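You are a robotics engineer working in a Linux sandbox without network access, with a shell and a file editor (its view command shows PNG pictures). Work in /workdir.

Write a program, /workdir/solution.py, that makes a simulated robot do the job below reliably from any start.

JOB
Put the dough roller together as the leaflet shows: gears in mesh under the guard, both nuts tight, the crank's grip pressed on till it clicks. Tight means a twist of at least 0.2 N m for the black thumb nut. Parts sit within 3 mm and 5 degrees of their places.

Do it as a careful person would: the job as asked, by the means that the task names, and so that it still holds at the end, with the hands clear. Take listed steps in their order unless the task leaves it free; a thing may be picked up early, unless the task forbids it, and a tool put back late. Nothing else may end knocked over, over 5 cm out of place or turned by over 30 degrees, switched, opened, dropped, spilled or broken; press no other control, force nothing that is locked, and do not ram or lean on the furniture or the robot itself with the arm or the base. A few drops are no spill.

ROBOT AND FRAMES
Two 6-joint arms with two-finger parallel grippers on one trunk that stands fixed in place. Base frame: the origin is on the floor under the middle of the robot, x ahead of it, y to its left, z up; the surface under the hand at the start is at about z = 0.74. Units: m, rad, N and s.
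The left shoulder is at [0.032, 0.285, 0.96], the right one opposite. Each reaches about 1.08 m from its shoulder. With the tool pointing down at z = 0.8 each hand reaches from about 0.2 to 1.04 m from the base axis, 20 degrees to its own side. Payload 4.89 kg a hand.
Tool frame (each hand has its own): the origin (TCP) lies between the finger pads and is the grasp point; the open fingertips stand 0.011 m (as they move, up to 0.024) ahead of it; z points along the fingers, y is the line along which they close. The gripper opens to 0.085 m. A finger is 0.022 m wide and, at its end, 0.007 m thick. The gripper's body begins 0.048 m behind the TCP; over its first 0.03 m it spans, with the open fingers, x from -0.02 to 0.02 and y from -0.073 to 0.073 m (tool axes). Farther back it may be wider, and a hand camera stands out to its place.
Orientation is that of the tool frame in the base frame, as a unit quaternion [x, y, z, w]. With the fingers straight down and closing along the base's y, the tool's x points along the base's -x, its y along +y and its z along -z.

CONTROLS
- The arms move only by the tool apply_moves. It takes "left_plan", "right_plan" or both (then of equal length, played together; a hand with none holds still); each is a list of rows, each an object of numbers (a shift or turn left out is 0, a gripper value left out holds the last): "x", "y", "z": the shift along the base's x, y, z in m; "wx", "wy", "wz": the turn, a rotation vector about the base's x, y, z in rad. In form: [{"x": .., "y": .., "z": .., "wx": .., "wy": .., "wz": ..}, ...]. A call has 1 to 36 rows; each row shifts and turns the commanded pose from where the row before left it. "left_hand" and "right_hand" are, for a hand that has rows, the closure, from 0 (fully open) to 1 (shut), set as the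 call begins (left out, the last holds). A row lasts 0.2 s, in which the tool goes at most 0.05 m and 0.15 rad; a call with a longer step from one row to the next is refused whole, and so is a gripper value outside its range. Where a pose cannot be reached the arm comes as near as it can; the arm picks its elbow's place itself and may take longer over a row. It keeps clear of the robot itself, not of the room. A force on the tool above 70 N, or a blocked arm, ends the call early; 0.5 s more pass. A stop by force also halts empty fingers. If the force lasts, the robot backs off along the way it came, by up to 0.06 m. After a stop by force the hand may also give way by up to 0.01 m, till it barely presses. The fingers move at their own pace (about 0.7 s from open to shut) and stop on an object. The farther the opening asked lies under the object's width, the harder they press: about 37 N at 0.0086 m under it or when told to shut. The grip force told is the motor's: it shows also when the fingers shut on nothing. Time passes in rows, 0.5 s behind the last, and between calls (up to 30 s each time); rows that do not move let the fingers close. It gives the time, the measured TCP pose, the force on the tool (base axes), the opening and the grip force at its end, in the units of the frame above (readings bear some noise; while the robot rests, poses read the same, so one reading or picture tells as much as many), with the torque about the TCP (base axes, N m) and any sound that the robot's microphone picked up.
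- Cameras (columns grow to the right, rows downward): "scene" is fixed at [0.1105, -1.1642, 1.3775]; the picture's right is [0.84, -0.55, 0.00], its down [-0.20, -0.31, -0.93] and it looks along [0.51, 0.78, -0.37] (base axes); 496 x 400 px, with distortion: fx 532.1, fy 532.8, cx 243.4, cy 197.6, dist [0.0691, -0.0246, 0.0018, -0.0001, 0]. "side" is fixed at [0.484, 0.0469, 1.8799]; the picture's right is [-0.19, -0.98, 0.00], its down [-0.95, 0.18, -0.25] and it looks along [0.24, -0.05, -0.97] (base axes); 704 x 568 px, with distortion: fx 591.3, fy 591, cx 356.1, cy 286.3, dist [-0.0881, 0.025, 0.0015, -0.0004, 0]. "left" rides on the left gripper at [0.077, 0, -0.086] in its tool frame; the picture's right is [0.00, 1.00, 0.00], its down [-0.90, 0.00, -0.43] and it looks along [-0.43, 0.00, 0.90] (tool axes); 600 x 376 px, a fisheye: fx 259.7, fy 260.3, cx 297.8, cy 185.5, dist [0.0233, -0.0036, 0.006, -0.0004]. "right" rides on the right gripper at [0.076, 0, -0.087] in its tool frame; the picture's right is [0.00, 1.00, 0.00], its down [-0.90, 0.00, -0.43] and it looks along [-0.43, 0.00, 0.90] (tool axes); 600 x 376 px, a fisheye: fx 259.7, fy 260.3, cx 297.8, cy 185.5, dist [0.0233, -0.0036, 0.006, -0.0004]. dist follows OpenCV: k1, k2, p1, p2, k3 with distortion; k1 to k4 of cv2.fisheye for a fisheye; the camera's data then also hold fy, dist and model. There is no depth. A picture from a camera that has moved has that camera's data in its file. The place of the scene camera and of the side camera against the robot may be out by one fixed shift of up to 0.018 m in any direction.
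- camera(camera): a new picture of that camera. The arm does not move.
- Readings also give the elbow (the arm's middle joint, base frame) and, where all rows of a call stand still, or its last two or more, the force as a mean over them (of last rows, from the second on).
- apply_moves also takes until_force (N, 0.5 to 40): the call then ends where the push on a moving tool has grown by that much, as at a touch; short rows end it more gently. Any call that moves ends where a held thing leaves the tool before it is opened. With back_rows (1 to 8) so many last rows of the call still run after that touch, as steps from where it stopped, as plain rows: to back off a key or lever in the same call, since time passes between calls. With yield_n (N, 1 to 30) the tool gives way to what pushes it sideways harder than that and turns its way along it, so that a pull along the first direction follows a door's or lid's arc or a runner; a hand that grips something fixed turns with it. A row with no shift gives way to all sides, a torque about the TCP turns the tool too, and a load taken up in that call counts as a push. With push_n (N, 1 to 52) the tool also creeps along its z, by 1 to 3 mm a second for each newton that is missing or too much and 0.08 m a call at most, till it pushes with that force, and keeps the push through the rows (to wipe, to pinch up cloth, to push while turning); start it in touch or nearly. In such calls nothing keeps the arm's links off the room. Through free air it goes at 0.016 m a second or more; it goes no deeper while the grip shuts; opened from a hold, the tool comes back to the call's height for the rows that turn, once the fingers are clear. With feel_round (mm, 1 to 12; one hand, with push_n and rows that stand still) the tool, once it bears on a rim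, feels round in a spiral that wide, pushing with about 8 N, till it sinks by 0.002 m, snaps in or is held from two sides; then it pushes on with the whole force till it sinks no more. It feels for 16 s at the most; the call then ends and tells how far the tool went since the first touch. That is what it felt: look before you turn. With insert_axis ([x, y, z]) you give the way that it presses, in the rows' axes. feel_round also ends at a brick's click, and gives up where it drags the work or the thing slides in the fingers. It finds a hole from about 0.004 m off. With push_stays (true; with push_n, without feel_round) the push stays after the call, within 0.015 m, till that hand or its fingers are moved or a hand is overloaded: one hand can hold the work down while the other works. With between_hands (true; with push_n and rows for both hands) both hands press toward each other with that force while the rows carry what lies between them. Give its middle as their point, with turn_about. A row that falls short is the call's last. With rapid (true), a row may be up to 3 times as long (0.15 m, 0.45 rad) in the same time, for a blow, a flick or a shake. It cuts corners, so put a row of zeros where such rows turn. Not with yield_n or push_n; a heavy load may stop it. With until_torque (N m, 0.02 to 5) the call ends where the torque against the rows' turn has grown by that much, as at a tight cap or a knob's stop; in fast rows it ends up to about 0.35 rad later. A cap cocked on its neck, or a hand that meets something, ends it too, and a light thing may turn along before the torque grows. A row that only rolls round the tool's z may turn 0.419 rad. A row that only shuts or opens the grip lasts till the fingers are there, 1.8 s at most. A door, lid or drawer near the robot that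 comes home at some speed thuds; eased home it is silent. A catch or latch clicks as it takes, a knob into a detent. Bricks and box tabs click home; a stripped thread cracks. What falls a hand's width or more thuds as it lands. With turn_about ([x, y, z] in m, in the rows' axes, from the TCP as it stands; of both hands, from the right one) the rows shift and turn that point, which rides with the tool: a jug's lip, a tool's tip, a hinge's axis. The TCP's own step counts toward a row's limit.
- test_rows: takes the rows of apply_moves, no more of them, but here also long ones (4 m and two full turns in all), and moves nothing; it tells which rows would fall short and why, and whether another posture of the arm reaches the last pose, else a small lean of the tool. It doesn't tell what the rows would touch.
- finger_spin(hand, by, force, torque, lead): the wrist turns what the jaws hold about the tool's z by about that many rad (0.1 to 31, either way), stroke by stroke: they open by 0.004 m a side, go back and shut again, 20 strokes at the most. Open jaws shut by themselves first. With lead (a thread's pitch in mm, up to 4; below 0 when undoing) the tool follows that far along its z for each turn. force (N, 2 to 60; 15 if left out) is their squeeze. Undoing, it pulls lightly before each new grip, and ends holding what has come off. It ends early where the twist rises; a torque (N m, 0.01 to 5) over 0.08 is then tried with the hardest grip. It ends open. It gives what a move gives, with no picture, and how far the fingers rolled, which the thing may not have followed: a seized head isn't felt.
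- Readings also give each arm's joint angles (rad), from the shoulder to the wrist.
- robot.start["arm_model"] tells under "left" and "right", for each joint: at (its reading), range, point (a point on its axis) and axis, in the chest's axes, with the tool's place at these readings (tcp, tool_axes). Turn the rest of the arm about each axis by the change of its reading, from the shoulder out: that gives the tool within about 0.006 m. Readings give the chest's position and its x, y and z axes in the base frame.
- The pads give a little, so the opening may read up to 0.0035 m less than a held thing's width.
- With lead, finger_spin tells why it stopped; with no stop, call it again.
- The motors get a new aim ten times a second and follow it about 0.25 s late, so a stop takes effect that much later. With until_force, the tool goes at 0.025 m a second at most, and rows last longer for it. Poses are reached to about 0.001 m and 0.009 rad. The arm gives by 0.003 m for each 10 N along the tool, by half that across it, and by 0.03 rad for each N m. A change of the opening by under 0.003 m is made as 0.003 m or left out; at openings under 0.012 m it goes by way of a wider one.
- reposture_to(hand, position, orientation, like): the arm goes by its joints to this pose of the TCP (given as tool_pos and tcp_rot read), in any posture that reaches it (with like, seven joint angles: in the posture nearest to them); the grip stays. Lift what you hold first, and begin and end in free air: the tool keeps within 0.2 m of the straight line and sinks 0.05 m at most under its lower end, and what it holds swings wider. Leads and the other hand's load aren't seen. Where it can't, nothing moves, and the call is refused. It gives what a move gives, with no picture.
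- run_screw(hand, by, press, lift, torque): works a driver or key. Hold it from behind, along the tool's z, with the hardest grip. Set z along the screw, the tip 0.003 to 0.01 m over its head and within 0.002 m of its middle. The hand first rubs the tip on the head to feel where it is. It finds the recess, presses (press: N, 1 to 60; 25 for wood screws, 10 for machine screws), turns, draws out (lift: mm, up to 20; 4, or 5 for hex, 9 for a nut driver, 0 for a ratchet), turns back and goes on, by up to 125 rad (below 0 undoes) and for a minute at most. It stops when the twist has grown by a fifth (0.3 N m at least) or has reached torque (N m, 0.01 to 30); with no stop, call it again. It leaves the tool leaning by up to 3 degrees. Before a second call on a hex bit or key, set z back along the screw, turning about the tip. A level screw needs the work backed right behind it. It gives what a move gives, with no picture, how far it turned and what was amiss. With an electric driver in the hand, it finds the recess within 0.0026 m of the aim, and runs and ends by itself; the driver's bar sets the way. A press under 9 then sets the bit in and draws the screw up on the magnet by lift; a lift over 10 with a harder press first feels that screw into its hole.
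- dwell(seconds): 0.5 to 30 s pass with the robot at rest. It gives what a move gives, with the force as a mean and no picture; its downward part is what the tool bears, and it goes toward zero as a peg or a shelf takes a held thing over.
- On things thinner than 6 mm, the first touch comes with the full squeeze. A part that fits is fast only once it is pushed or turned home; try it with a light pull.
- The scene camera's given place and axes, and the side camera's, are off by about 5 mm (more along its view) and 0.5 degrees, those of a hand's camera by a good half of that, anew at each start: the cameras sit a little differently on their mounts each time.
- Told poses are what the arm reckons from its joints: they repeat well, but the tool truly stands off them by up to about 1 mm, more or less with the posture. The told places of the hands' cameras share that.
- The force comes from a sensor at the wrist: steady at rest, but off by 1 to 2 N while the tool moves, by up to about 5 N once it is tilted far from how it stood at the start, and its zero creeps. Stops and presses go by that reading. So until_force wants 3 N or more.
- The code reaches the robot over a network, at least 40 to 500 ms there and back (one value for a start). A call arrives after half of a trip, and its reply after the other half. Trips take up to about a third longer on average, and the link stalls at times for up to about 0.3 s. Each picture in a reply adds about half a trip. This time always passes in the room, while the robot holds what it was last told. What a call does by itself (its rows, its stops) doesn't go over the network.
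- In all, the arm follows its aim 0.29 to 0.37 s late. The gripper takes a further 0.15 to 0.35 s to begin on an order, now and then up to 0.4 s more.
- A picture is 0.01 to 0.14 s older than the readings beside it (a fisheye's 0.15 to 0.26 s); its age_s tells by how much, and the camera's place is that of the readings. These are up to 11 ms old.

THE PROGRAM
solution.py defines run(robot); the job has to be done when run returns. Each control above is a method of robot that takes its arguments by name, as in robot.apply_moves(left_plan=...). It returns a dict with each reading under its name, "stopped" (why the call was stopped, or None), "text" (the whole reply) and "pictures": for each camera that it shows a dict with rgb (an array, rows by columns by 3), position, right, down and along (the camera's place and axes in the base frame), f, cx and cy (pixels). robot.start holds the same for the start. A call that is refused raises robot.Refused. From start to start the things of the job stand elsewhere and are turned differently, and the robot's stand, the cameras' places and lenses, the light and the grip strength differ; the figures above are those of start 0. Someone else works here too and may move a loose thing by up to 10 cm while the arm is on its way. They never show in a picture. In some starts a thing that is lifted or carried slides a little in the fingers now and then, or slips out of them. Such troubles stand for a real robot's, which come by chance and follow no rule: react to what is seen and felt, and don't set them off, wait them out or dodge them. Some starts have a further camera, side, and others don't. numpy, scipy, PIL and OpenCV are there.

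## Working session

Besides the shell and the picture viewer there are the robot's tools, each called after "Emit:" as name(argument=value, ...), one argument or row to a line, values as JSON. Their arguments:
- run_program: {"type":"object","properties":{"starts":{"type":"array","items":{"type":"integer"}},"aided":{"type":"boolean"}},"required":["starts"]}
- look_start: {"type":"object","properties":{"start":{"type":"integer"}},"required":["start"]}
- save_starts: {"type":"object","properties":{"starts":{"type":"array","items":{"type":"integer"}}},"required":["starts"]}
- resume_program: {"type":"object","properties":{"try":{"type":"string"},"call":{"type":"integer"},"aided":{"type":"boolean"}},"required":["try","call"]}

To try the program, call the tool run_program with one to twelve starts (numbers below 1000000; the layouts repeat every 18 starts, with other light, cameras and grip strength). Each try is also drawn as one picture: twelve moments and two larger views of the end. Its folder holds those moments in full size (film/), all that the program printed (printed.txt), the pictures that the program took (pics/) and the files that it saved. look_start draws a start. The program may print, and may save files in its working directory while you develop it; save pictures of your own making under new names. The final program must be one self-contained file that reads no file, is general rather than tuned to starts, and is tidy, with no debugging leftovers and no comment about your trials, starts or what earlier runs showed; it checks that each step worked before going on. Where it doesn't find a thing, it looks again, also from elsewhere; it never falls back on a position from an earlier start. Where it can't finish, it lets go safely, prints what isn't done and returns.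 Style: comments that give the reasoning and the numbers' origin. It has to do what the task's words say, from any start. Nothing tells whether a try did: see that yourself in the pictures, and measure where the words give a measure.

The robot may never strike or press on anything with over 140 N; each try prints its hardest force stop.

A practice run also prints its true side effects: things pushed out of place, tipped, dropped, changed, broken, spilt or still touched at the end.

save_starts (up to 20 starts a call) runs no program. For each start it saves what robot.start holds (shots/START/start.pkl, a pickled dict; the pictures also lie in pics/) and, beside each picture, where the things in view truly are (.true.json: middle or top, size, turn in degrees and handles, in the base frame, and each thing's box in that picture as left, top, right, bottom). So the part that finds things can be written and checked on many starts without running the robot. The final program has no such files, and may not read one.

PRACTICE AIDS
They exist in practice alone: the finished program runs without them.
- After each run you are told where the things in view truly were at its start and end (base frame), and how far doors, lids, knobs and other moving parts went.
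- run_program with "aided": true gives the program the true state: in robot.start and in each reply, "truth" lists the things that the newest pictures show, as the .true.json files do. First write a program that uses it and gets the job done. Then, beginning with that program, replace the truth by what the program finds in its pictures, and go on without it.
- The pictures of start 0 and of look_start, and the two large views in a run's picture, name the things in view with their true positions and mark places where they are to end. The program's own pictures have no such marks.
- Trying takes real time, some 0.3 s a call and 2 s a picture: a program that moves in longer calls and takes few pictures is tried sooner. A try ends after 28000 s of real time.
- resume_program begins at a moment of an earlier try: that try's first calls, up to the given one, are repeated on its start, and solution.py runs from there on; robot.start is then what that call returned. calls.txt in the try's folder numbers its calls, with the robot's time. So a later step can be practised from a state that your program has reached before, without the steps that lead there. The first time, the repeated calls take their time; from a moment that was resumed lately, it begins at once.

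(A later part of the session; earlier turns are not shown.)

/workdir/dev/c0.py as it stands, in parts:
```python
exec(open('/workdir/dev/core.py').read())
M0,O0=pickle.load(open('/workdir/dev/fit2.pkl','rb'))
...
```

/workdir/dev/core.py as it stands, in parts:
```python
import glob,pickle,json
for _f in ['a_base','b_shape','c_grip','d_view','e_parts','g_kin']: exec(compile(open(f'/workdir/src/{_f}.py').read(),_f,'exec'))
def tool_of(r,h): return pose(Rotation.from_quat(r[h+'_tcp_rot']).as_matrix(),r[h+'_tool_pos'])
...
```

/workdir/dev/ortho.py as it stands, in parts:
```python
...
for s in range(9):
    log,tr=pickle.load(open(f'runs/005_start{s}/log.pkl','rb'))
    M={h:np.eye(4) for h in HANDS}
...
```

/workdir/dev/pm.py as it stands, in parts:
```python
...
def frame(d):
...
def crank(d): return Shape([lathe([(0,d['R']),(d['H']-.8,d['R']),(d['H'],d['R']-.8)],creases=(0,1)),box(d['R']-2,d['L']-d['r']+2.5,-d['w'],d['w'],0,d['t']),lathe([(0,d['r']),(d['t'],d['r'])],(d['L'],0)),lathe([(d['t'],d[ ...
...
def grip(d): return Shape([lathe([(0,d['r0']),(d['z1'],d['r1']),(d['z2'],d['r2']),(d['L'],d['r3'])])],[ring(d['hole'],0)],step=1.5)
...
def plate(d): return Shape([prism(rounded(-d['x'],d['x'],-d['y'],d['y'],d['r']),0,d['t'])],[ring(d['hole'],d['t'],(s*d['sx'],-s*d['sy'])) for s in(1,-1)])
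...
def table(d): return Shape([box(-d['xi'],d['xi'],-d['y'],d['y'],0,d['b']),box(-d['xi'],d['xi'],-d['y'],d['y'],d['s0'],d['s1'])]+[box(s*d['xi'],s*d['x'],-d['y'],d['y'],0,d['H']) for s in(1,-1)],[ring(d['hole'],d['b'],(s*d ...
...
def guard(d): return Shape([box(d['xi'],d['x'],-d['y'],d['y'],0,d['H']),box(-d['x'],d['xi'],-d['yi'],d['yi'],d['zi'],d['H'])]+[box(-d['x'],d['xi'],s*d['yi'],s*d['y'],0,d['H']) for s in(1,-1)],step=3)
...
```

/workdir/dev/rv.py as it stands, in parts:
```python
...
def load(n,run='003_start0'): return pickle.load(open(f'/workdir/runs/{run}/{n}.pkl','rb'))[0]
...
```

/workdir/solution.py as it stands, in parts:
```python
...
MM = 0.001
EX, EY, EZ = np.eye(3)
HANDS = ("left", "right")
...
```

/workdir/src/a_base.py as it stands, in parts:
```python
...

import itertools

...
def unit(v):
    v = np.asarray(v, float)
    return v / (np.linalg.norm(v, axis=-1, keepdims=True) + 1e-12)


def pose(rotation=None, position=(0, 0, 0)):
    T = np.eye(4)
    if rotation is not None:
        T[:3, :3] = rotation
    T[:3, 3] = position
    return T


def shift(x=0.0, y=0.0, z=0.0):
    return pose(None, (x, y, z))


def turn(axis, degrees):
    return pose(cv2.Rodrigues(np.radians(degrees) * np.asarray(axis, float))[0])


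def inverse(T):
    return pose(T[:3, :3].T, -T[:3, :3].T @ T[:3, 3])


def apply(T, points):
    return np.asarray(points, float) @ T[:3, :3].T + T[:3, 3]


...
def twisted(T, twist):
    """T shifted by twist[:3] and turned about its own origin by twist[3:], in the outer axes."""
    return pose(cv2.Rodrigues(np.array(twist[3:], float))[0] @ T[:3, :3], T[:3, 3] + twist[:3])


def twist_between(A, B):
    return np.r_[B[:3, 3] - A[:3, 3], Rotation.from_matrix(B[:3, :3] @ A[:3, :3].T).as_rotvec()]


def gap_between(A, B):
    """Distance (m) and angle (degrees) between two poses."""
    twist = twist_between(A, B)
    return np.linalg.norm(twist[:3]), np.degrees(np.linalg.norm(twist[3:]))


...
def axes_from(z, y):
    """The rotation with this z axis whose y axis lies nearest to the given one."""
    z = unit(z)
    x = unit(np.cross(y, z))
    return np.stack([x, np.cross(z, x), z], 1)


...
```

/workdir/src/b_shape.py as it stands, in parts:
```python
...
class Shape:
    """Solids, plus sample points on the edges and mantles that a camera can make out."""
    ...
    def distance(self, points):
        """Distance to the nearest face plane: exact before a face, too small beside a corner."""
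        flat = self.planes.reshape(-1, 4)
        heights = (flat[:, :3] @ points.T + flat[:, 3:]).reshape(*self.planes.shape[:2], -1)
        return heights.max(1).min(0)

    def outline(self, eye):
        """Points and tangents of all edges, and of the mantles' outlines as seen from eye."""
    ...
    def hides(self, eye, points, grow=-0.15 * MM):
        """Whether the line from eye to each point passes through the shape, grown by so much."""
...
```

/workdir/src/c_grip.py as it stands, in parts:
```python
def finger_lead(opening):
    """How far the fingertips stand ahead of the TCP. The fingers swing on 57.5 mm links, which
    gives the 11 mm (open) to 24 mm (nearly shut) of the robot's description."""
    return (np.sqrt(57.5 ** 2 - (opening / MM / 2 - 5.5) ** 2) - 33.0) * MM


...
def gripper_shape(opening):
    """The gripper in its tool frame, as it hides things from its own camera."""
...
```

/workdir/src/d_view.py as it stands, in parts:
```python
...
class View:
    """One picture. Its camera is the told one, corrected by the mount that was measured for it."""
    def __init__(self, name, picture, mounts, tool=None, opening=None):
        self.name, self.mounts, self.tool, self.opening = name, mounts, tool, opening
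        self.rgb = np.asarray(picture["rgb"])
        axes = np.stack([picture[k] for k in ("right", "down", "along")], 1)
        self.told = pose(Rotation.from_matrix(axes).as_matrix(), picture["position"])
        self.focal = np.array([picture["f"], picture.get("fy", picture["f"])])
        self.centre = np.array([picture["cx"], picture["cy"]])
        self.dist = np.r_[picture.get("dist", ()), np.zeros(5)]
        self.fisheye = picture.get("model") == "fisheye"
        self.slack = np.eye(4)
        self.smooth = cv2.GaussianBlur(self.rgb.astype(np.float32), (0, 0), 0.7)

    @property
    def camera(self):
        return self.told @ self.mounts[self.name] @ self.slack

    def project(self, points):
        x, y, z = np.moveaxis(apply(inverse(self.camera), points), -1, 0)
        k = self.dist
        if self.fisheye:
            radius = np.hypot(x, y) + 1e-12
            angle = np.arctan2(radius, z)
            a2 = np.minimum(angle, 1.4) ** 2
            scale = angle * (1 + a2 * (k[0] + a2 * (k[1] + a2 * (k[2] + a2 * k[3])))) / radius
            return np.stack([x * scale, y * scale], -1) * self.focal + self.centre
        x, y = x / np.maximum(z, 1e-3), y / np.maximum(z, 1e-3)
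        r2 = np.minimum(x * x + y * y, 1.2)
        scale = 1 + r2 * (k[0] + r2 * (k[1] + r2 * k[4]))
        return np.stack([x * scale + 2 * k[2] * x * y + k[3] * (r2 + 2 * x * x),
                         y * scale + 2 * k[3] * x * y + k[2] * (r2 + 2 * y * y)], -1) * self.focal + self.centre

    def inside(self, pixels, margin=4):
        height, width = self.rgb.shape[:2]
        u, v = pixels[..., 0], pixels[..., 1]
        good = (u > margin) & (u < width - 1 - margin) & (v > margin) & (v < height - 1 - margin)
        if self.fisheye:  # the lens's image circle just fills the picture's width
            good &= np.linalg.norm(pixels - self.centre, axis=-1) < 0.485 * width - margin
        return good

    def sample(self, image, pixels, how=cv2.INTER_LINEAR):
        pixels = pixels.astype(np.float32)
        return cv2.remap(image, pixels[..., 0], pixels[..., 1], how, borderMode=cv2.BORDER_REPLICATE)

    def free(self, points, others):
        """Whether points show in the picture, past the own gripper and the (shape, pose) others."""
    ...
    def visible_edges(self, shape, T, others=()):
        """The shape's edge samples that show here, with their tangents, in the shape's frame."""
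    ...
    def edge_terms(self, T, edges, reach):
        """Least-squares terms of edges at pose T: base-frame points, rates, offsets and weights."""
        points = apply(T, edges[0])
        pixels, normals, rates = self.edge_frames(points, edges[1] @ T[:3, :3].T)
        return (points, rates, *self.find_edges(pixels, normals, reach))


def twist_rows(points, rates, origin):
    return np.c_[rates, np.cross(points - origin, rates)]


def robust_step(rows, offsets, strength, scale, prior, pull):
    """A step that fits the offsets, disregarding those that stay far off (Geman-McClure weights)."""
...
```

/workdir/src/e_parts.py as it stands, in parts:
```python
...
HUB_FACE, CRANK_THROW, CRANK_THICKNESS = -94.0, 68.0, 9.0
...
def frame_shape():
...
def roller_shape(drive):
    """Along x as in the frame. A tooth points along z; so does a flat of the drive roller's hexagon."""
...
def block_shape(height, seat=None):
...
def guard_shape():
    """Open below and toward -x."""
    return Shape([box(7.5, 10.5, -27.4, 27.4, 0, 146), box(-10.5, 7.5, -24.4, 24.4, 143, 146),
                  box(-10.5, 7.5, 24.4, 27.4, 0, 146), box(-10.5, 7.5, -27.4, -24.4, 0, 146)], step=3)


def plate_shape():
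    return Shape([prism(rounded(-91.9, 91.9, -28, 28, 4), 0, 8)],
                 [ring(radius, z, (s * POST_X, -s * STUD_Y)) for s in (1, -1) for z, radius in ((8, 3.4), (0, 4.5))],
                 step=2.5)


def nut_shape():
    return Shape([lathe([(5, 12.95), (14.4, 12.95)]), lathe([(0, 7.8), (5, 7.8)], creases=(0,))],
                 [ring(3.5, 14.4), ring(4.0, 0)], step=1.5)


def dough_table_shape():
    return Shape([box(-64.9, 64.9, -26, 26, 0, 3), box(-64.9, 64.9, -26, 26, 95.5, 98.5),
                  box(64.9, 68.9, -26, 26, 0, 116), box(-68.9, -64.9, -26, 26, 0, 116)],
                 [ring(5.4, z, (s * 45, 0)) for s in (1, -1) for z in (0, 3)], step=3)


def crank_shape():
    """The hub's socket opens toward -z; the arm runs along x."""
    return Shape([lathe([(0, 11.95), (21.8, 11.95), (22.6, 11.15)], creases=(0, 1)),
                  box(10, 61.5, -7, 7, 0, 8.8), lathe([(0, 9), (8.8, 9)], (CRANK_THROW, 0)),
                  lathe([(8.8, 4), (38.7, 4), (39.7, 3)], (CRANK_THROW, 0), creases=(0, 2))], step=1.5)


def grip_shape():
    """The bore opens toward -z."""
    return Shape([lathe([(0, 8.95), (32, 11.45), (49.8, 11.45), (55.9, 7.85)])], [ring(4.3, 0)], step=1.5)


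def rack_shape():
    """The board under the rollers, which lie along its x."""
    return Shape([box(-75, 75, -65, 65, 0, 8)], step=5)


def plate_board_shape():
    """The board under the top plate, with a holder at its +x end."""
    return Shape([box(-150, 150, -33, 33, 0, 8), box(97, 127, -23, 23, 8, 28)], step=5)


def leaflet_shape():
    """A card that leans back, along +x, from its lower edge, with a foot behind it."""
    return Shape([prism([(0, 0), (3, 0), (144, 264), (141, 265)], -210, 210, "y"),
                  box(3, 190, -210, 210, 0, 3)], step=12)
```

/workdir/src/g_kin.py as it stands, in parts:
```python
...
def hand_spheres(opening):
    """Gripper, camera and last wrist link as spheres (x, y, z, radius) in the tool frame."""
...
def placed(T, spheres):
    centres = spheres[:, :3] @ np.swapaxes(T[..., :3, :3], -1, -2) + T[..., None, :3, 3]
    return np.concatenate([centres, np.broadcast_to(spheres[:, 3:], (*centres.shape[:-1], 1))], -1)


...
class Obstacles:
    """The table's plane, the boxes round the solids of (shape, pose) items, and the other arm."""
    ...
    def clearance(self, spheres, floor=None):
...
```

View /workdir/dev/m.png

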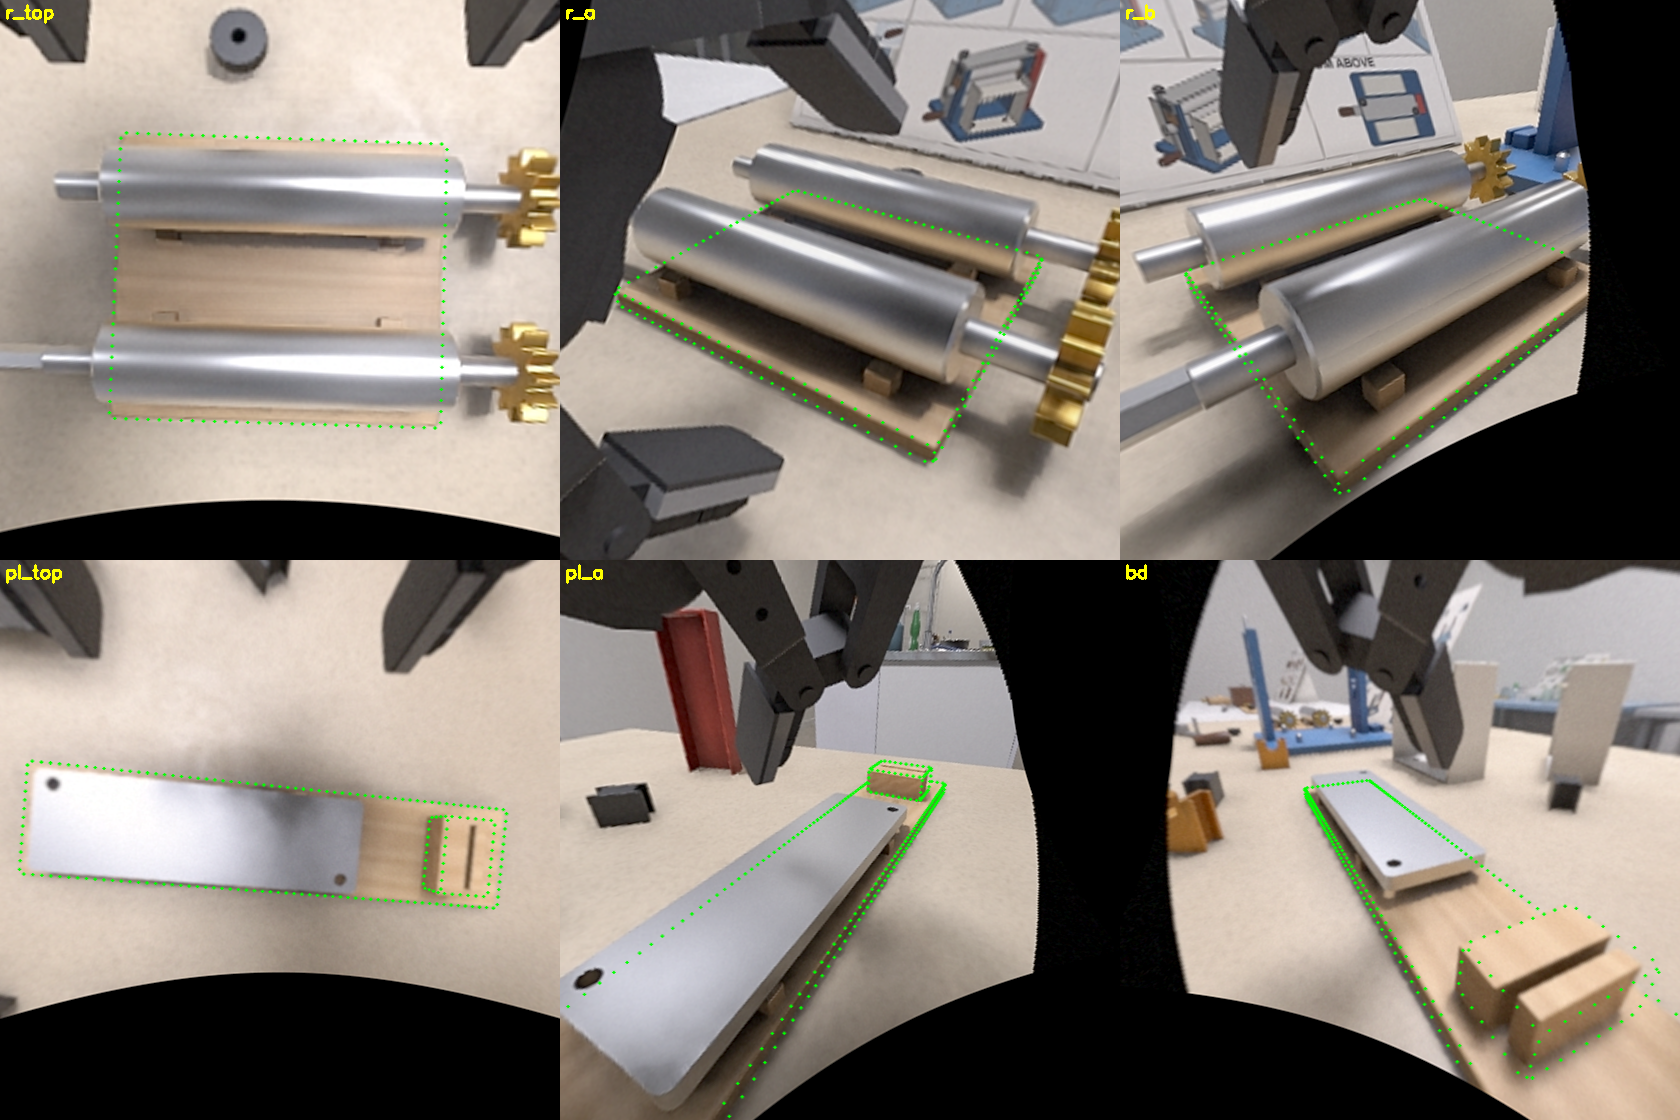

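```bash
cd /workdir && python3 - <<'E'
s=open('/workdir/src/e_parts.py').read()
s=s.replace('''    return Shape([box(-75, 75, -65, 65, 0, 8)], step=5)''','''    chocks = [box(x - 5, x + 5, y - 20, y + 20, 8, 17) for x in (-50, 50) for y in (-36, 36)]
    return Shape([box(-75, 75, -65, 65, 0, 8)] + chocks, step=5)''')
s=s.replace('''    """The board under the top plate, with a holder at its +x end."""
    return Shape([box(-150, 150, -33, 33, 0, 8), box(97, 127, -23, 23, 8, 28)], step=5)''','''    """The board under the top plate, with two battens, and a holder at its +x end."""
    battens = [box(x - 6, x + 6, -27, 27, 8, 15.5) for x in (-105, 15)]
    return Shape([box(-150, 150, -33, 33, 0, 8), box(97, 127, -23, 23, 8, 28)] + battens, step=5)''')
open('/workdir/src/e_parts.py','w').write(s)
s=open('/workdir/src/d_view.py').read()
s+='''

def fit(shape, T, views, others, give, reaches, axes=np.eye(3)):
    """The pose near T at which the shape's edges best match the views'.

    give holds how far T may be off along (mm) and about (degrees) the three axes;
    reaches holds how far (mm) edges are looked for in each round."""
    basis = np.kron(np.eye(2), axes)
    # Neighbouring samples err alike, so each counts as if it were 1.5 px off, not 0.3.
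    prior = (1.5 / (np.asarray(give, float) * np.repeat([MM, np.pi / 180], 3))) ** 2
    middle = shift(*shape.middle)
    start, seen_at, edges = T @ middle, None, []
    for reach in reaches:
        if seen_at is None or np.abs(apply(T, shape.corners) - apply(seen_at, shape.corners)).max() > 1.5 * MM:
            seen_at, edges = T, [(view, view.visible_edges(shape, T, others)) for view in views]
        origin, terms = (T @ middle)[:3, 3], []
        for view, samples in edges:
            if len(samples[0]):
                pixels = float(np.clip(reach * MM * view.pixels_per_metre(origin), 2, 14))
                points, rates, offsets, strength = view.edge_terms(T, samples, pixels)
                scale = max(0.5, pixels / 3)
                terms.append(np.c_[twist_rows(points, rates, origin) @ basis, offsets, strength, 0 * offsets + scale])
        if not terms:
            break
        terms = np.concatenate(terms)
        step, _ = robust_step(terms[:, :6], *terms[:, 6:].T, prior, twist_between(T @ middle, start) @ basis)
        T = twisted(T @ middle, basis @ step) @ inverse(middle)
    return T


def edge_support(shape, T, view, others):
    """How well the picture bears out each of the shape's visible edge samples, from 0 to 1."""
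    samples = view.visible_edges(shape, T, others)
    if not len(samples[0]):
        return np.zeros(0)
    _, _, offsets, strength = view.edge_terms(T, samples, 2.5)
    return strength / (1 + (offsets / 1.1) ** 4)
'''
s=s.replace('''    def inside(self, pixels, margin=4):''','''    def pixels_per_metre(self, point):
        return self.focal[0] / np.linalg.norm(point - self.camera[:3, 3])

    def inside(self, pixels, margin=4):''')
open('/workdir/src/d_view.py','w').write(s)
E
cat > src/f_kinds.py <<'E'


class Kind:
    """A sort of thing: its shape, its colours, the ways it can lie, and its symmetries."""

    def __init__(self, name, shape, colour, downs=(-EZ,), turns=(np.eye(4),), perch=None, gold_from=None):
        self.name, self.shape, self.turns = name, shape, np.array(turns)
        # Poses on a level surface, with the middle over the origin; the usual one comes first.
        self.rests = [self._resting(unit(down)) for down in downs]
        self.first_rest = self.rests[0] if perch is None else shift(*(-shape.middle[:2]), perch * MM)
        inner = self._inner_points()
        golden = inner[:, 0] > (np.inf if gold_from is None else gold_from * MM)
        self.patches = [(colour, inner[~golden])] + [("gold", inner[golden])] * bool(golden.any())
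        self.grasps, self.widths, self.grasp_costs = np.zeros((0, 4, 4)), np.zeros(0), np.zeros(0)
        self.spheres = self._cover()

    def _resting(self, down):
        tilt = turn(unit(np.cross(down, -EZ)) if down[2] < 0.99 else EX, np.degrees(np.arccos(-down[2])))
        x, y, _ = apply(tilt, self.shape.middle)
        return shift(-x, -y, -apply(tilt, self.shape.corners)[:, 2].min()) @ tilt

    def _inner_points(self):
        """Points spread through the solids: wherever they are seen from, they show the surface."""
        random = np.random.default_rng(0)
        total = sum(np.prod(half) for _, half in self.shape.boxes)
        points = np.concatenate([middle + half * random.uniform(-0.8, 0.8, (int(150 * np.prod(half) / total), 3))
                                 for middle, half in self.shape.boxes])
        return points[self.shape.distance(points) < 0]

    def _cover(self):
        """Small spheres over the surface, by which a carried thing is kept clear of the others."""
        points = np.r_[self.shape.corners, self.shape.edges[:, :3], self.shape.outline(np.ones(3))[0]]
        cell = max(0.008, self.shape.radius / 6)
        points = points[np.unique(np.round(points / cell), axis=0, return_index=True)[1]]
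        return np.c_[points, np.full(len(points), 2 * MM)]

    def pinch(self, point, across, width, bites, toward=-EZ, leans=range(-180, 180, 15), cost=0.0):
        """Adds the grasps that close across the given direction on a point (mm), with the fingertips
        each of the bites (mm) past it, leaning every way that leaves the hand clear of the part."""
        body = Obstacles(-1, [(self.shape, np.eye(4))])
        spheres = hand_spheres((width + 10) * MM)
        for lean, bite, side in itertools.product(leans, bites, (1, -1)):
            z = apply(turn(across, lean), toward)
            tcp = np.array(point) * MM + z * (bite * MM - finger_lead(width * MM))
            grasp = pose(axes_from(z, side * np.array(across)), tcp)
            if body.clearance(placed(grasp, spheres)) > 0.5 * MM or self.name.endswith("roller"):
                self.grasps = np.r_[self.grasps, [grasp]]
                self.widths = np.r_[self.widths, width * MM]
                self.grasp_costs = np.r_[self.grasp_costs, cost + 0.12 * (max(bites) - bite)]


def spun(axis, count):
    return [turn(axis, 360 * k / count) for k in range(count)]


class Kinds:
    """All kinds. Grasp widths are the measured sizes; bites keep the fingertips off the neighbours."""

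    def __init__(self):
        sides = (-EZ, EX, EY, EZ)
        self.frame = Kind("frame", frame_shape(), "blue")
        self.leaflet = Kind("leaflet", leaflet_shape(), "pale")
        self.rack = Kind("rollers' rack", rack_shape(), "wood")
        self.board = Kind("plate's board", plate_board_shape(), "wood")
        # On the table a roller lies on its gear and its body's far end, at a slope of 0.9 degrees.
        lying = [(-0.016, 0, -1)]
        self.drive = Kind("drive roller", roller_shape(True), "pale", lying, spun(EX, 6), 28.8, gold_from=96)
        self.top = Kind("top roller", roller_shape(False), "pale", lying, spun(EX, 12), 28.8, gold_from=96)
        self.bronze = Kind("bronze block", block_shape(35.4, 22.8), "gold", sides, spun(EZ, 2))
        self.keeper = Kind("keeper", block_shape(25), "dark", sides[:3],
                           spun(EZ, 2) + [shift(z=25 * MM) @ turn(axis, 180) for axis in (EX, EY)])
        self.guard = Kind("guard", guard_shape(), "red", (-EZ, -EX, EX, EY, -EY))
        self.plate = Kind("top plate", plate_shape(), "pale", turns=spun(EZ, 2), perch=15.5)
        self.nut = Kind("thumb nut", nut_shape(), "dark", (-EZ, EZ, EX), spun(EZ, 24))
        self.table = Kind("dough table", dough_table_shape(), "pale", (-EZ, EY, EZ, EX), spun(EZ, 2))
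        self.crank = Kind("crank", crank_shape(), "pale", (-EZ, (0.044, 1, 0), (0.044, -1, 0)))
        # The grip lies on its cone, whose flank slopes by 2.5 in 32.
        self.grip = Kind("crank grip", grip_shape(), "brown", ((32, 0, -2.5), -EZ, EZ), spun(EZ, 24))
        self._add_grasps()

    def _add_grasps(self):
        for roller, roll in itertools.product((self.drive, self.top), np.arange(-30, 31, 7.5)):
            # The gear draws the centre of mass about 12 mm toward its end.
            roller.pinch((12, 0, 0), turn(EX, roll)[:3, 1], 33.8, [9], -turn(EX, roll)[:3, 2], range(-45, 46, 15))
        for block, height in ((self.bronze, 35.4), (self.keeper, 25)):
            block.pinch((0, 0, height - 6), EX, 20.9, [1, 3, 6, 10], leans=range(-60, 61, 15))
            block.pinch((0, 0, height / 2), EX, 20.9, [3, 8], cost=1)
            block.pinch((0, 0, height / 2), EY, 34.3, [0, 5], cost=1)
        self.guard.pinch((0, 0, 134), EY, 54.8, [0, 6, 12], leans=range(-90, 91, 15))
        self.guard.pinch((0, 0, 80), EY, 54.8, [2, 6], cost=1)
        self.guard.pinch((0, 0, 134), EX, 21, [6, 12], leans=range(-90, 91, 15), cost=2)
        self.plate.pinch((0, 0, 4), EY, 56, [0, 2.5, 5, 8], leans=range(-45, 46, 15))
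        self.nut.pinch((0, 0, 9.7), EY, 25.9, [0, 2.5, 5])
        for x in (-66.9, 66.9):
            self.table.pinch((x, 0, 108), EX, 4, [2, 5, 8], leans=range(-45, 46, 15))
            for y in (-17, 17):
                self.table.pinch((x, y, 60), EX, 4, [8], cost=2)
        self.crank.pinch((0, 0, 13), EY, 23.9, [1, 4, 8, 11], leans=range(-60, 61, 15))
        self.crank.pinch((CRANK_THROW, 0, 28), EX, 8, [1, 5], cost=2)
        self.grip.pinch((0, 0, 38), EY, 22.9, [3, 6, 9])
E
python3 - <<'E'
s=open('/workdir/dev/core.py').read()
s=s.replace("['a_base','b_shape','c_grip','d_view','e_parts','g_kin']","sorted(x.split('/')[-1][:-3] for x in glob.glob('/workdir/src/*.py'))")
s+='''
np.set_printoptions(precision=2,suppress=True,linewidth=170)
def truth_pose(K,t):
    n=t['name'];c=np.array(t['centre']);Z=lambda a:shift(c[0],c[1],.74)@turn(EZ,t['yaw']+a)
    if 'frame' in n:return K.frame,Z(0)@K.frame.first_rest
    if 'bronze' in n:return K.bronze,Z(0)@K.bronze.first_rest
    if 'keeper' in n:return K.keeper,Z(0)@K.keeper.first_rest
    if 'nut' in n:return K.nut,Z(0)@K.nut.first_rest
    if 'dough' in n:return K.table,Z(0)@K.table.first_rest
    if 'top plate' in n:return K.plate,Z(0)@K.plate.first_rest
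    if 'roller crank' in n:return K.crank,Z(180)@K.crank.first_rest
    if 'guard' in n:return K.guard,Z(0)@K.guard.rests[0 if t['tilt']<45 else 1]
    if 'walnut' in n:return K.grip,Z(0)@K.grip.first_rest
    if 'long' in n:return K.drive,Z(-156)@K.drive.first_rest
    if 'short' in n:return K.top,Z(-159)@K.top.first_rest
    if 'board' in n and t['size'][0]>.2:return K.board,Z(0)@K.board.first_rest
    return None,None
'''
open('/workdir/dev/core.py','w').write(s)
E
cat > dev/col.py <<'E'
exec(open('/workdir/dev/core.py').read())
import time,matplotlib;matplotlib.use('Agg');import matplotlib.pyplot as plt
t=time.time();K=Kinds();print(time.time()-t,{k:(len(v.grasps),len(v.spheres),[len(p) for _,p in v.patches]) for k,v in vars(K).items()})
E
python3 dev/col.py
```

```text
Traceback (most recent call last):
  File "/workdir/dev/col.py", line 2, in <module>
    import time,matplotlib;matplotlib.use('Agg');import matplotlib.pyplot as plt
    ^^^^^^^^^^^^^^^^^^^^^^
ModuleNotFoundError: No module named 'matplotlib'
```

```bash
cd /workdir && cat > dev/col.py <<'E'
exec(open('/workdir/dev/core.py').read())
import time
t=time.time();K=Kinds();print(time.time()-t,{k:(len(v.grasps),len(v.spheres),[len(p) for _,p in v.patches]) for k,v in vars(K).items()})
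st={};tb=[]
for s in range(9):
    log,tr=pickle.load(open(f'runs/005_start{s}/log.pkl','rb'))
    M={h:np.eye(4) for h in HANDS}
    vs=[View(h,p,M,T,o) for h,tag,p,T,o in log]
    items=[x for x in (truth_pose(K,t) for t in tr) if x[0]]
    X,Y=np.meshgrid(np.arange(.45,.95,.01),np.arange(-.3,.45,.01));G=np.stack([X,Y,0*X+.74],-1).reshape(-1,3)
    for v in vs:
        g=v.free(G,[]);c=v.sample(v.smooth,v.project(G[g])[None])[0];L=np.log(c+8)
        b=L[:,1]>=np.percentile(L[:,1],40);v.tab=np.median(L[b],0)
    print(s,[(np.exp(v.tab)-8).astype(int).tolist() for v in vs[::2]])
    for k,T in items:
        oth=[(a.shape,b) for a,b in items if b is not T]
        near=sorted(vs,key=lambda v:np.linalg.norm(v.camera[:3,3]-T[:3,3]))[:4]
        for v in near:
            T2=fit(k.shape,T,[v],oth,(6,6,.1,.1,.1,3),(6,4,2))
            sup=edge_support(k.shape,T2,v,oth)
            for col,P in k.patches:
                P=apply(T2,P);P=P[v.free(P,oth)]
                if len(P)<10 or len(sup)<5:continue
                L=np.median(np.log(v.sample(v.smooth,v.project(P)[None])[0]+8),0)-v.tab
                st.setdefault((k.name,col),[]).append((L[0]-L[1],L[2]-L[1],L[1],sup.mean()))
for k,a in st.items():
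    a=np.array(a);print(k,len(a),*[np.percentile(a[:,i],[3,25,50,75,97]) for i in range(4)])
E
python3 dev/col.py
```

```text
0.5547466278076172 {'frame': (0, 88, [141]), 'leaflet': (0, 55, [6]), 'rack': (0, 60, [149]), 'board': (0, 48, [148]), 'drive': (126, 51, [130, 6]), 'top': (126, 43, [130, 6]), 'bronze': (264, 51, [143]), 'keeper': (264, 40, [146]), 'guard': (202, 61, [147]), 'plate': (56, 68, [150]), 'nut': (144, 38, [145]), 'table': (132, 80, [148]), 'crank': (140, 66, [144]), 'grip': (144, 41, [142])}
0 [[214, 197, 179], [205, 189, 176], [214, 197, 182], [217, 196, 180], [195, 178, 164], [207, 188, 172]]
1 [[189, 178, 162], [194, 186, 177], [199, 188, 172], [201, 185, 171], [206, 191, 180], [203, 188, 176]]
2 [[213, 196, 181], [198, 184, 171], [201, 186, 173], [193, 181, 170], [198, 186, 176], [196, 184, 174]]
3 [[248, 227, 200], [230, 210, 187], [233, 215, 194], [245, 236, 214], [213, 200, 194], [250, 244, 226]]
4 [[188, 183, 179], [219, 216, 215], [197, 194, 192], [231, 215, 205], [240, 226, 217], [241, 225, 214]]
5 [[225, 215, 206], [227, 219, 209], [240, 227, 216], [253, 253, 254], [254, 254, 254], [254, 254, 254]]
6 [[197, 178, 160], [204, 183, 166], [193, 175, 161], [196, 175, 151], [217, 196, 170], [224, 201, 174]]
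7 [[213, 208, 195], [197, 189, 176], [190, 184, 173], [240, 228, 223], [254, 254, 254], [254, 252, 247]]
8 [[205, 190, 177], [190, 180, 176], [215, 197, 182], [231, 212, 192], [223, 207, 187], [239, 220, 198]]
('frame', 'blue') 31 [-0.54 -0.46 -0.4  -0.31 -0.2 ] [0.33 0.36 0.43 0.45 0.49] [-0.67 -0.56 -0.46 -0.36 -0.2 ] [0.59 0.64 0.65 0.69 0.74]
('drive roller', 'pale') 28 [-0.07 -0.06 -0.04 -0.03 -0.  ] [0.03 0.07 0.07 0.09 0.12] [-0.49 -0.38 -0.31 -0.27 -0.14] [0.32 0.43 0.47 0.54 0.58]
('top roller', 'pale') 28 [-0.07 -0.06 -0.04 -0.03  0.  ] [0.03 0.07 0.08 0.1  0.11] [-0.58 -0.34 -0.3  -0.24 -0.12] [0.33 0.39 0.46 0.54 0.6 ]
('top plate', 'pale') 26 [-0.11 -0.08 -0.07 -0.05 -0.  ] [0.01 0.05 0.1  0.13 0.15] [-0.37 -0.05  0.08  0.22  0.3 ] [0.51 0.75 0.82 0.89 0.93]
('guard', 'red') 27 [0.32 0.43 0.63 0.72 0.79] [-0.12 -0.1  -0.07 -0.04 -0.  ] [-1.51 -1.32 -1.12 -0.89 -0.53] [0.31 0.72 0.78 0.83 0.89]
('bronze block', 'gold') 46 [0.1  0.17 0.26 0.31 0.37] [-0.69 -0.53 -0.47 -0.38 -0.13] [-0.95 -0.74 -0.59 -0.45 -0.24] [0.27 0.41 0.46 0.51 0.56]
('keeper', 'dark') 51 [-0.08 -0.07 -0.07 -0.06 -0.  ] [0.06 0.12 0.13 0.14 0.16] [-1.25 -1.03 -0.82 -0.59 -0.39] [0.36 0.46 0.52 0.59 0.71]
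('dough table', 'pale') 64 [-0.08 -0.06 -0.04 -0.01  0.01] [-0.    0.03  0.07  0.08  0.11] [-0.34 -0.13 -0.    0.11  0.24] [0.36 0.58 0.66 0.73 0.82]
('crank', 'pale') 21 [-0.09 -0.08 -0.07 -0.05 -0.03] [0.04 0.07 0.1  0.13 0.14] [-0.17  0.01  0.09  0.16  0.27] [0.49 0.58 0.63 0.69 0.72]
('thumb nut', 'dark') 72 [-0.08 -0.07 -0.06  0.19  0.24] [-0.09 -0.03  0.12  0.14  0.15] [-1.12 -0.92 -0.8  -0.67 -0.47] [0.16 0.22 0.75 0.83 0.9 ]
("plate's board", 'wood') 19 [0.07 0.08 0.1  0.1  0.13] [-0.18 -0.16 -0.15 -0.1  -0.07] [-0.23 -0.17 -0.13 -0.11 -0.04] [0.39 0.54 0.58 0.61 0.65]
```

```bash
cd /workdir && sed -i "s/    if 'nut' in n:return/    if 'thumb' in n:return/" dev/core.py && cat > src/i_find.py <<'E'


# ---------------------------------------------------------------------------------------------
# Finding things by outline and colour
# ---------------------------------------------------------------------------------------------

def ramp(value, zero, one):
    return np.clip((value - zero) / (one - zero), 0, 1)


def colour_match(colour, rgb, table):
    """How well pixels match a colour, from 0 to 1. Colours are logarithms of ratios to the table's
    own, which takes out exposure and cast; the bounds enclose what the parts were seen to span."""
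    red, light, blue = np.moveaxis(np.log(rgb + 8) - np.log(table + 8), -1, 0)
    red, blue = red - light, blue - light
    cool = blue - red
    if colour == "blue":
        return ramp(cool, 0.25, 0.5)
    if colour == "red":
        return ramp(red, 0.22, 0.38) * ramp(blue, -0.35, -0.2)
    if colour == "gold":
        return ramp(blue, -0.12, -0.3) * ramp(light, 0.1, -0.1)
    if colour == "brown":
        return ramp(red, 0.04, 0.13) * ramp(red, 0.5, 0.38) * ramp(blue, -0.32, -0.2) * ramp(light, -0.25, -0.5)
    if colour == "dark":
        return ramp(light, -0.2, -0.5) * ramp(cool, -0.05, 0.05) * ramp(cool, 0.5, 0.35)
    if colour == "wood":
        return ramp(cool, -0.06, -0.16) * ramp(light, -0.7, -0.4)
    # Steel and white plastic are just a little cooler than the table, or blown out.
    cooler = np.maximum(ramp(cool, -0.03, 0.08), 0.7 * ramp(rgb.min(-1), 235, 250))
    return cooler * ramp(cool, 0.45, 0.3) * ramp(light, -1.0, -0.6)


class Overhead:
    """What the views show on level planes, as if seen from straight above, in cells of 3 mm."""

    CELL, LAYER, DIRECTIONS = 3 * MM, 8 * MM, 8

    def __init__(self, views, floor, low, high):
        self.views, self.floor, self.low = views, floor, np.array(low)
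        self.size = 8 * np.ceil((np.array(high) - low) / self.CELL / 8).astype(int)
        self.maps = {}

    def _warp(self, view, layer):
        """The view's pixels under each cell and their weights, worked out for every eighth cell."""
        x, y = np.meshgrid(*(self.low[k] + self.CELL * (np.arange(0, self.size[k], 8) + 3.5) for k in (0, 1)),
                           indexing="ij")
        points = np.stack([x, y, 0 * x + self.floor + layer * self.LAYER], -1)
        sight = points - view.camera[:3, 3]
        slant = (sight[..., :2] ** 2).sum(-1) / sight[..., 2] ** 2
        weight = view.worth * np.exp(-slant) / (sight ** 2).sum(-1) * (sight @ view.camera[:3, 2] > 0)
        pixels, weight = (cv2.resize(a.astype(np.float32), tuple(map(int, self.size[::-1])))
                          for a in (view.project(points), weight))
        return pixels, weight * cv2.remap(view.open_pixels, pixels, None, cv2.INTER_NEAREST)

    def _blend(self, layer, measure):
        total, weights = 0, 1e-3
        for view in self.views:
            pixels, weight = self._warp(view, layer)
            if weight.max() > 0:
                total, weights = total + measure(view, pixels) * weight[..., None], weights + weight
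        return total / weights[..., None] if np.ndim(total) else np.zeros((*self.size, 2), np.float32)

    @staticmethod
    def _edge_field(view, pixels):
        """Gradients with doubled angles, so that both signs agree, and with their length capped."""
        flat = cv2.remap(view.smooth, pixels, None, cv2.INTER_LINEAR)
        dx, dy = cv2.Sobel(flat, -1, 0, 1, scale=0.125), cv2.Sobel(flat, -1, 1, 0, scale=0.125)
        xx, yy, xy = (cv2.transform(p, np.ones((1, 3))) for p in (dx * dx, dy * dy, dx * dy))
        return np.dstack([xx - yy, 2 * xy]) / (xx + yy + 10.0 ** 2)[..., None]

    def evidence(self, layer, channel):
        """A map, from 0 to 255, of a colour (by name) or of edges (by their normal's direction)."""
        if (layer, channel) not in self.maps:
            if isinstance(channel, str):
                found = {channel: self._blend(layer, lambda view, pixels: cv2.remap(
                    view.colour(channel), pixels, None, cv2.INTER_LINEAR)[..., None])[..., 0]}
            else:
                field = self._blend(layer, self._edge_field)
                found = {k: 255 * cv2.dilate(field @ np.float32([np.cos(a), np.sin(a)]), np.ones((3, 3)))
                         for k, a in enumerate(np.arange(self.DIRECTIONS) * 2 * np.pi / self.DIRECTIONS)}
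            self.maps.update({(layer, k): np.clip(v, 0, 255).astype(np.uint8) for k, v in found.items()})
        return self.maps[layer, channel]

    def _mean_evidence(self, points, channels):
        """For each cell, the mean evidence at these points, taken from that cell."""
        total = np.zeros(self.size, np.uint16)
        for (i, j), z, channel in zip(np.round(points[:, :2] / self.CELL).astype(int), points[:, 2], channels):
            rows, columns = self.size
            source = self.evidence(int(round(z / self.LAYER)), channel)
            total[max(-i, 0):rows - max(i, 0), max(-j, 0):columns - max(j, 0)] += \
                source[max(i, 0):rows - max(-i, 0), max(j, 0):columns - max(-j, 0)]
        return total * np.float32(1 / 255 / len(points))

    def proposals(self, kind, rest, count, free):
        """The likeliest poses of a kind that lies this way, at cells whose middles pass free()."""
        eye = apply(inverse(rest), 0.7 * EZ)
        points, tangents = kind.shape.outline(eye)
        level = (np.abs(tangents @ rest[2, :3]) < 0.3) & ~kind.shape.hides(eye, points)
        points, tangents = (some(a[level], 60) for a in (points, tangents))
        colour, inner = kind.patches[0]
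        inner = apply(rest, some(inner, 20))
        inner[:, 2] = np.round(inner[:, 2] / self.LAYER / 2) * self.LAYER * 2
        # Turns in steps that move the farthest point by two cells.
        span = np.linalg.norm(apply(rest, points)[:, :2], axis=1).max()
        best, best_yaw = np.zeros(self.size, np.float32), np.zeros(self.size, np.float32)
        for yaw in np.linspace(0, 360, max(24, int(np.pi * span / self.CELL)), endpoint=False):
            T = turn(EZ, yaw) @ rest
            along = tangents @ T[:3, :3].T
            normals = np.round(np.arctan2(along[:, 0], -along[:, 1]) / np.pi * self.DIRECTIONS).astype(int)
            score = (self._mean_evidence(apply(T, points), (normals % self.DIRECTIONS).tolist())
                     * (0.15 + self._mean_evidence(apply(turn(EZ, yaw), inner), [colour] * len(inner))))
            best_yaw[score > best] = yaw
            best = np.maximum(best, score)
        cells = np.argwhere((best == cv2.dilate(best, np.ones((7, 7)))) & (best > 0.05))
        cells = cells[np.argsort(-best[tuple(cells.T)])][:400]
        spots = np.c_[self.low + cells * self.CELL, np.full(len(cells), self.floor)]
        keep = free(spots + apply(rest, kind.shape.middle))
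        return [(best[i, j], shift(*spot) @ turn(EZ, best_yaw[i, j]) @ rest)
                for (i, j), spot in zip(cells[keep][:count], spots[keep])]


def some(rows, count):
    return rows[np.linspace(0, len(rows) - 1, min(count, len(rows))).astype(int)]


def best_views(kind, T, views, others, count):
    """The views that show the most of a thing, and the largest."""
    points = apply(T, some(kind.patches[0][1], 20))
    worth = [view.worth * view.pixels_per_metre(points.mean(0)) ** 2 * view.free(points, others).mean()
             for view in views]
    return [views[k] for k in np.argsort(worth)[::-1][:count] if worth[k] > 0.1 * max(worth)]


def judge(kind, T, views, others):
    """How well the views bear out a kind at T, from 0 to 1, and the weight of the evidence.

    The weight grows with each edge sample that is found and shrinks with each that is missing,
    so it tells between two poses that look much alike."""
    support = np.concatenate([np.zeros(0)] + [edge_support(kind.shape, T, view, others) for view in views])
    shares = []
    for colour, points in kind.patches:
        points = apply(T, points)
        matches = [view.sample(view.colour(colour), view.project(points[free])[None])[0] / 255
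                   for view in views for free in [view.free(points, others)] if free.any()]
        shares += [np.concatenate(matches).mean()] if matches else []
    if len(support) < 8 or not shares:
        return 0.0, -np.inf
    return support.mean() * np.sqrt(min(shares)), (support - 0.4).sum()
E
python3 - <<'E'
s=open('/workdir/src/d_view.py').read()
s=s.replace('''        self.smooth = cv2.GaussianBlur(self.rgb.astype(np.float32), (0, 0), 0.7)
''','''        self.smooth = cv2.GaussianBlur(self.rgb.astype(np.float32), (0, 0), 0.7)
        self._colours = {}

    @functools.cached_property
    def open_pixels(self):
        """1 where the picture shows the room, 0 where it shows the own hand or the lens's rim."""
        rows, columns = np.indices(self.rgb.shape[:2])
        mask = self.inside(np.dstack([columns, rows])).astype(np.uint8)
        for solid in gripper_shape(self.opening).solids:
            outline = cv2.convexHull(self.project(apply(self.tool, solid.corners)).astype(np.int32))
            cv2.fillConvexPoly(mask, outline, 0)
        return cv2.erode(mask, np.ones((11, 11)))

    @functools.cached_property
    def table_colour(self):
        """The commonest of the bright, warm colours below the camera: that of the table's top."""
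        x, y = np.meshgrid(*[np.linspace(-0.8, 0.8, 40)] * 2)
        pixels = self.project(self.camera[:3, 3] + np.dstack([x, y, 0 * x - 1]) + 0.5 * self.camera[:3, 2])
        colours = self.sample(self.smooth, pixels)[self.sample(self.open_pixels, pixels, cv2.INTER_NEAREST) > 0]
        light = colours[:, 1]
        colours = colours[light >= 0.72 * np.percentile(light, 85)]
        warmth = (colours[:, 0] + 8) / (colours[:, 2] + 8)
        return np.median(colours[warmth >= np.percentile(warmth, 85) - 0.1], 0)

    @property
    def worth(self):
        """A picture in which the table is blown out shows little of the pale parts."""
        return 1 - 0.8 * ramp(self.table_colour[1], 235, 253)

    def colour(self, name):
        if name not in self._colours:
            self._colours[name] = (255 * colour_match(name, self.smooth, self.table_colour)).astype(np.uint8)
        return self._colours[name]
''')
open('/workdir/src/d_view.py','w').write(s)
s=open('/workdir/src/a_base.py').read()
s=s.replace("import itertools","import functools\nimport itertools")
open('/workdir/src/a_base.py','w').write(s)
E
cat > dev/det.py <<'E'
exec(open('/workdir/dev/core.py').read())
import time,sys
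K=Kinds()
for s in map(int,sys.argv[1:]):
    log,tr=pickle.load(open(f'runs/005_start{s}/log.pkl','rb'))
    M={h:np.eye(4) for h in HANDS}
    vs=[View(h,p,M,T,o) for h,tag,p,T,o in log]
    items=[x for x in (truth_pose(K,t) for t in tr) if x[0]]
    t0=time.time();O=Overhead(vs,.74,(.15,-.75),(1.15,.85));print('start',s,[v.table_colour.astype(int).tolist() for v in vs[::3]])
    for k in vars(K).values():
        t=time.time();P=O.proposals(k,k.first_rest,5,lambda p:np.ones(len(p),bool));t=time.time()-t
        out=[]
        for sc,T in P:
            ds=[(np.linalg.norm(apply(T,k.shape.middle)-apply(b,k.shape.middle)),b) for a,b in items if a is k]
            d,b=min(ds,key=lambda x:x[0]) if ds else (1,T)
            out.append(f'{sc:.2f}'+(f'*({d*1e3:.0f},{min(gap_between(T@S,b)[1] for S in k.turns):.0f})' if d<.02 else ''))
        print(f'  {k.name:14s} {t:.1f}s',*out)
    print(time.time()-t0)
E
python3 dev/det.py 0 7
```

```text
start 0 [[217, 202, 187], [239, 221, 202], [221, 200, 186], [217, 198, 182]]
  frame          1.7s 0.63*(7,1) 0.45 0.26 0.26 0.24
  leaflet        1.2s 0.68 0.63 0.58 0.58 0.57
  rollers' rack  0.6s 0.48 0.48 0.25 0.24 0.23
  plate's board  0.6s 0.29 0.29 0.27 0.27*(5,0) 0.25
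  drive roller   0.6s 0.62*(2,2) 0.62 0.60 0.59 0.56
  top roller     0.4s 0.68*(2,1) 0.65 0.65 0.63 0.63
  bronze block   0.2s 0.59*(6,4) 0.45*(5,9) 0.35 0.29 0.24
  keeper         0.2s 0.64*(5,1) 0.59 0.58*(9,5) 0.55 0.54
  guard          0.4s 1.01*(6,4) 0.44 0.20 0.18 0.17
  top plate      0.3s 0.93*(7,1) 0.55 0.51 0.50 0.47
  thumb nut      0.1s 0.81*(6,2) 0.71*(6,0) 0.65 0.58 0.55
  dough table    0.7s 0.83*(4,2) 0.66*(3,1) 0.58 0.57 0.55
  crank          0.2s 0.76*(5,4) 0.62 0.61 0.61 0.61
  crank grip     0.2s 0.84*(4,170) 0.46 0.44 0.37 0.37
7.497484445571899
start 7 [[217, 210, 198], [192, 186, 175], [240, 226, 222], [254, 254, 254]]
  frame          1.7s 0.62*(1,1) 0.46 0.21 0.20 0.20
  leaflet        1.3s 0.63 0.62 0.60 0.60 0.59
  rollers' rack  0.6s 0.27 0.25 0.24 0.21 0.19
  plate's board  0.6s 0.28 0.25 0.25 0.24 0.23
  drive roller   0.7s 0.75*(4,0) 0.66 0.61 0.61 0.60
  top roller     0.5s 0.79*(5,1) 0.75 0.71 0.68 0.67
  bronze block   0.2s 0.65*(1,18) 0.62*(4,1) 0.32 0.30 0.25
  keeper         0.2s 0.66*(1,3) 0.61*(6,9) 0.54 0.53 0.52
  guard          0.6s 0.78*(4,3) 0.27 0.21 0.17 0.17
  top plate      0.4s 0.91*(4,1) 0.51 0.51 0.46 0.46
  thumb nut      0.1s 0.96*(0,5) 0.91*(1,6) 0.51 0.45 0.44
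  dough table    0.5s 0.60*(3,0) 0.52 0.50*(3,1) 0.50 0.49
  crank          0.2s 0.67 0.65 0.65 0.65 0.64
  crank grip     0.2s 1.00*(3,169) 0.45 0.42 0.40 0.37
7.8241286277771
```

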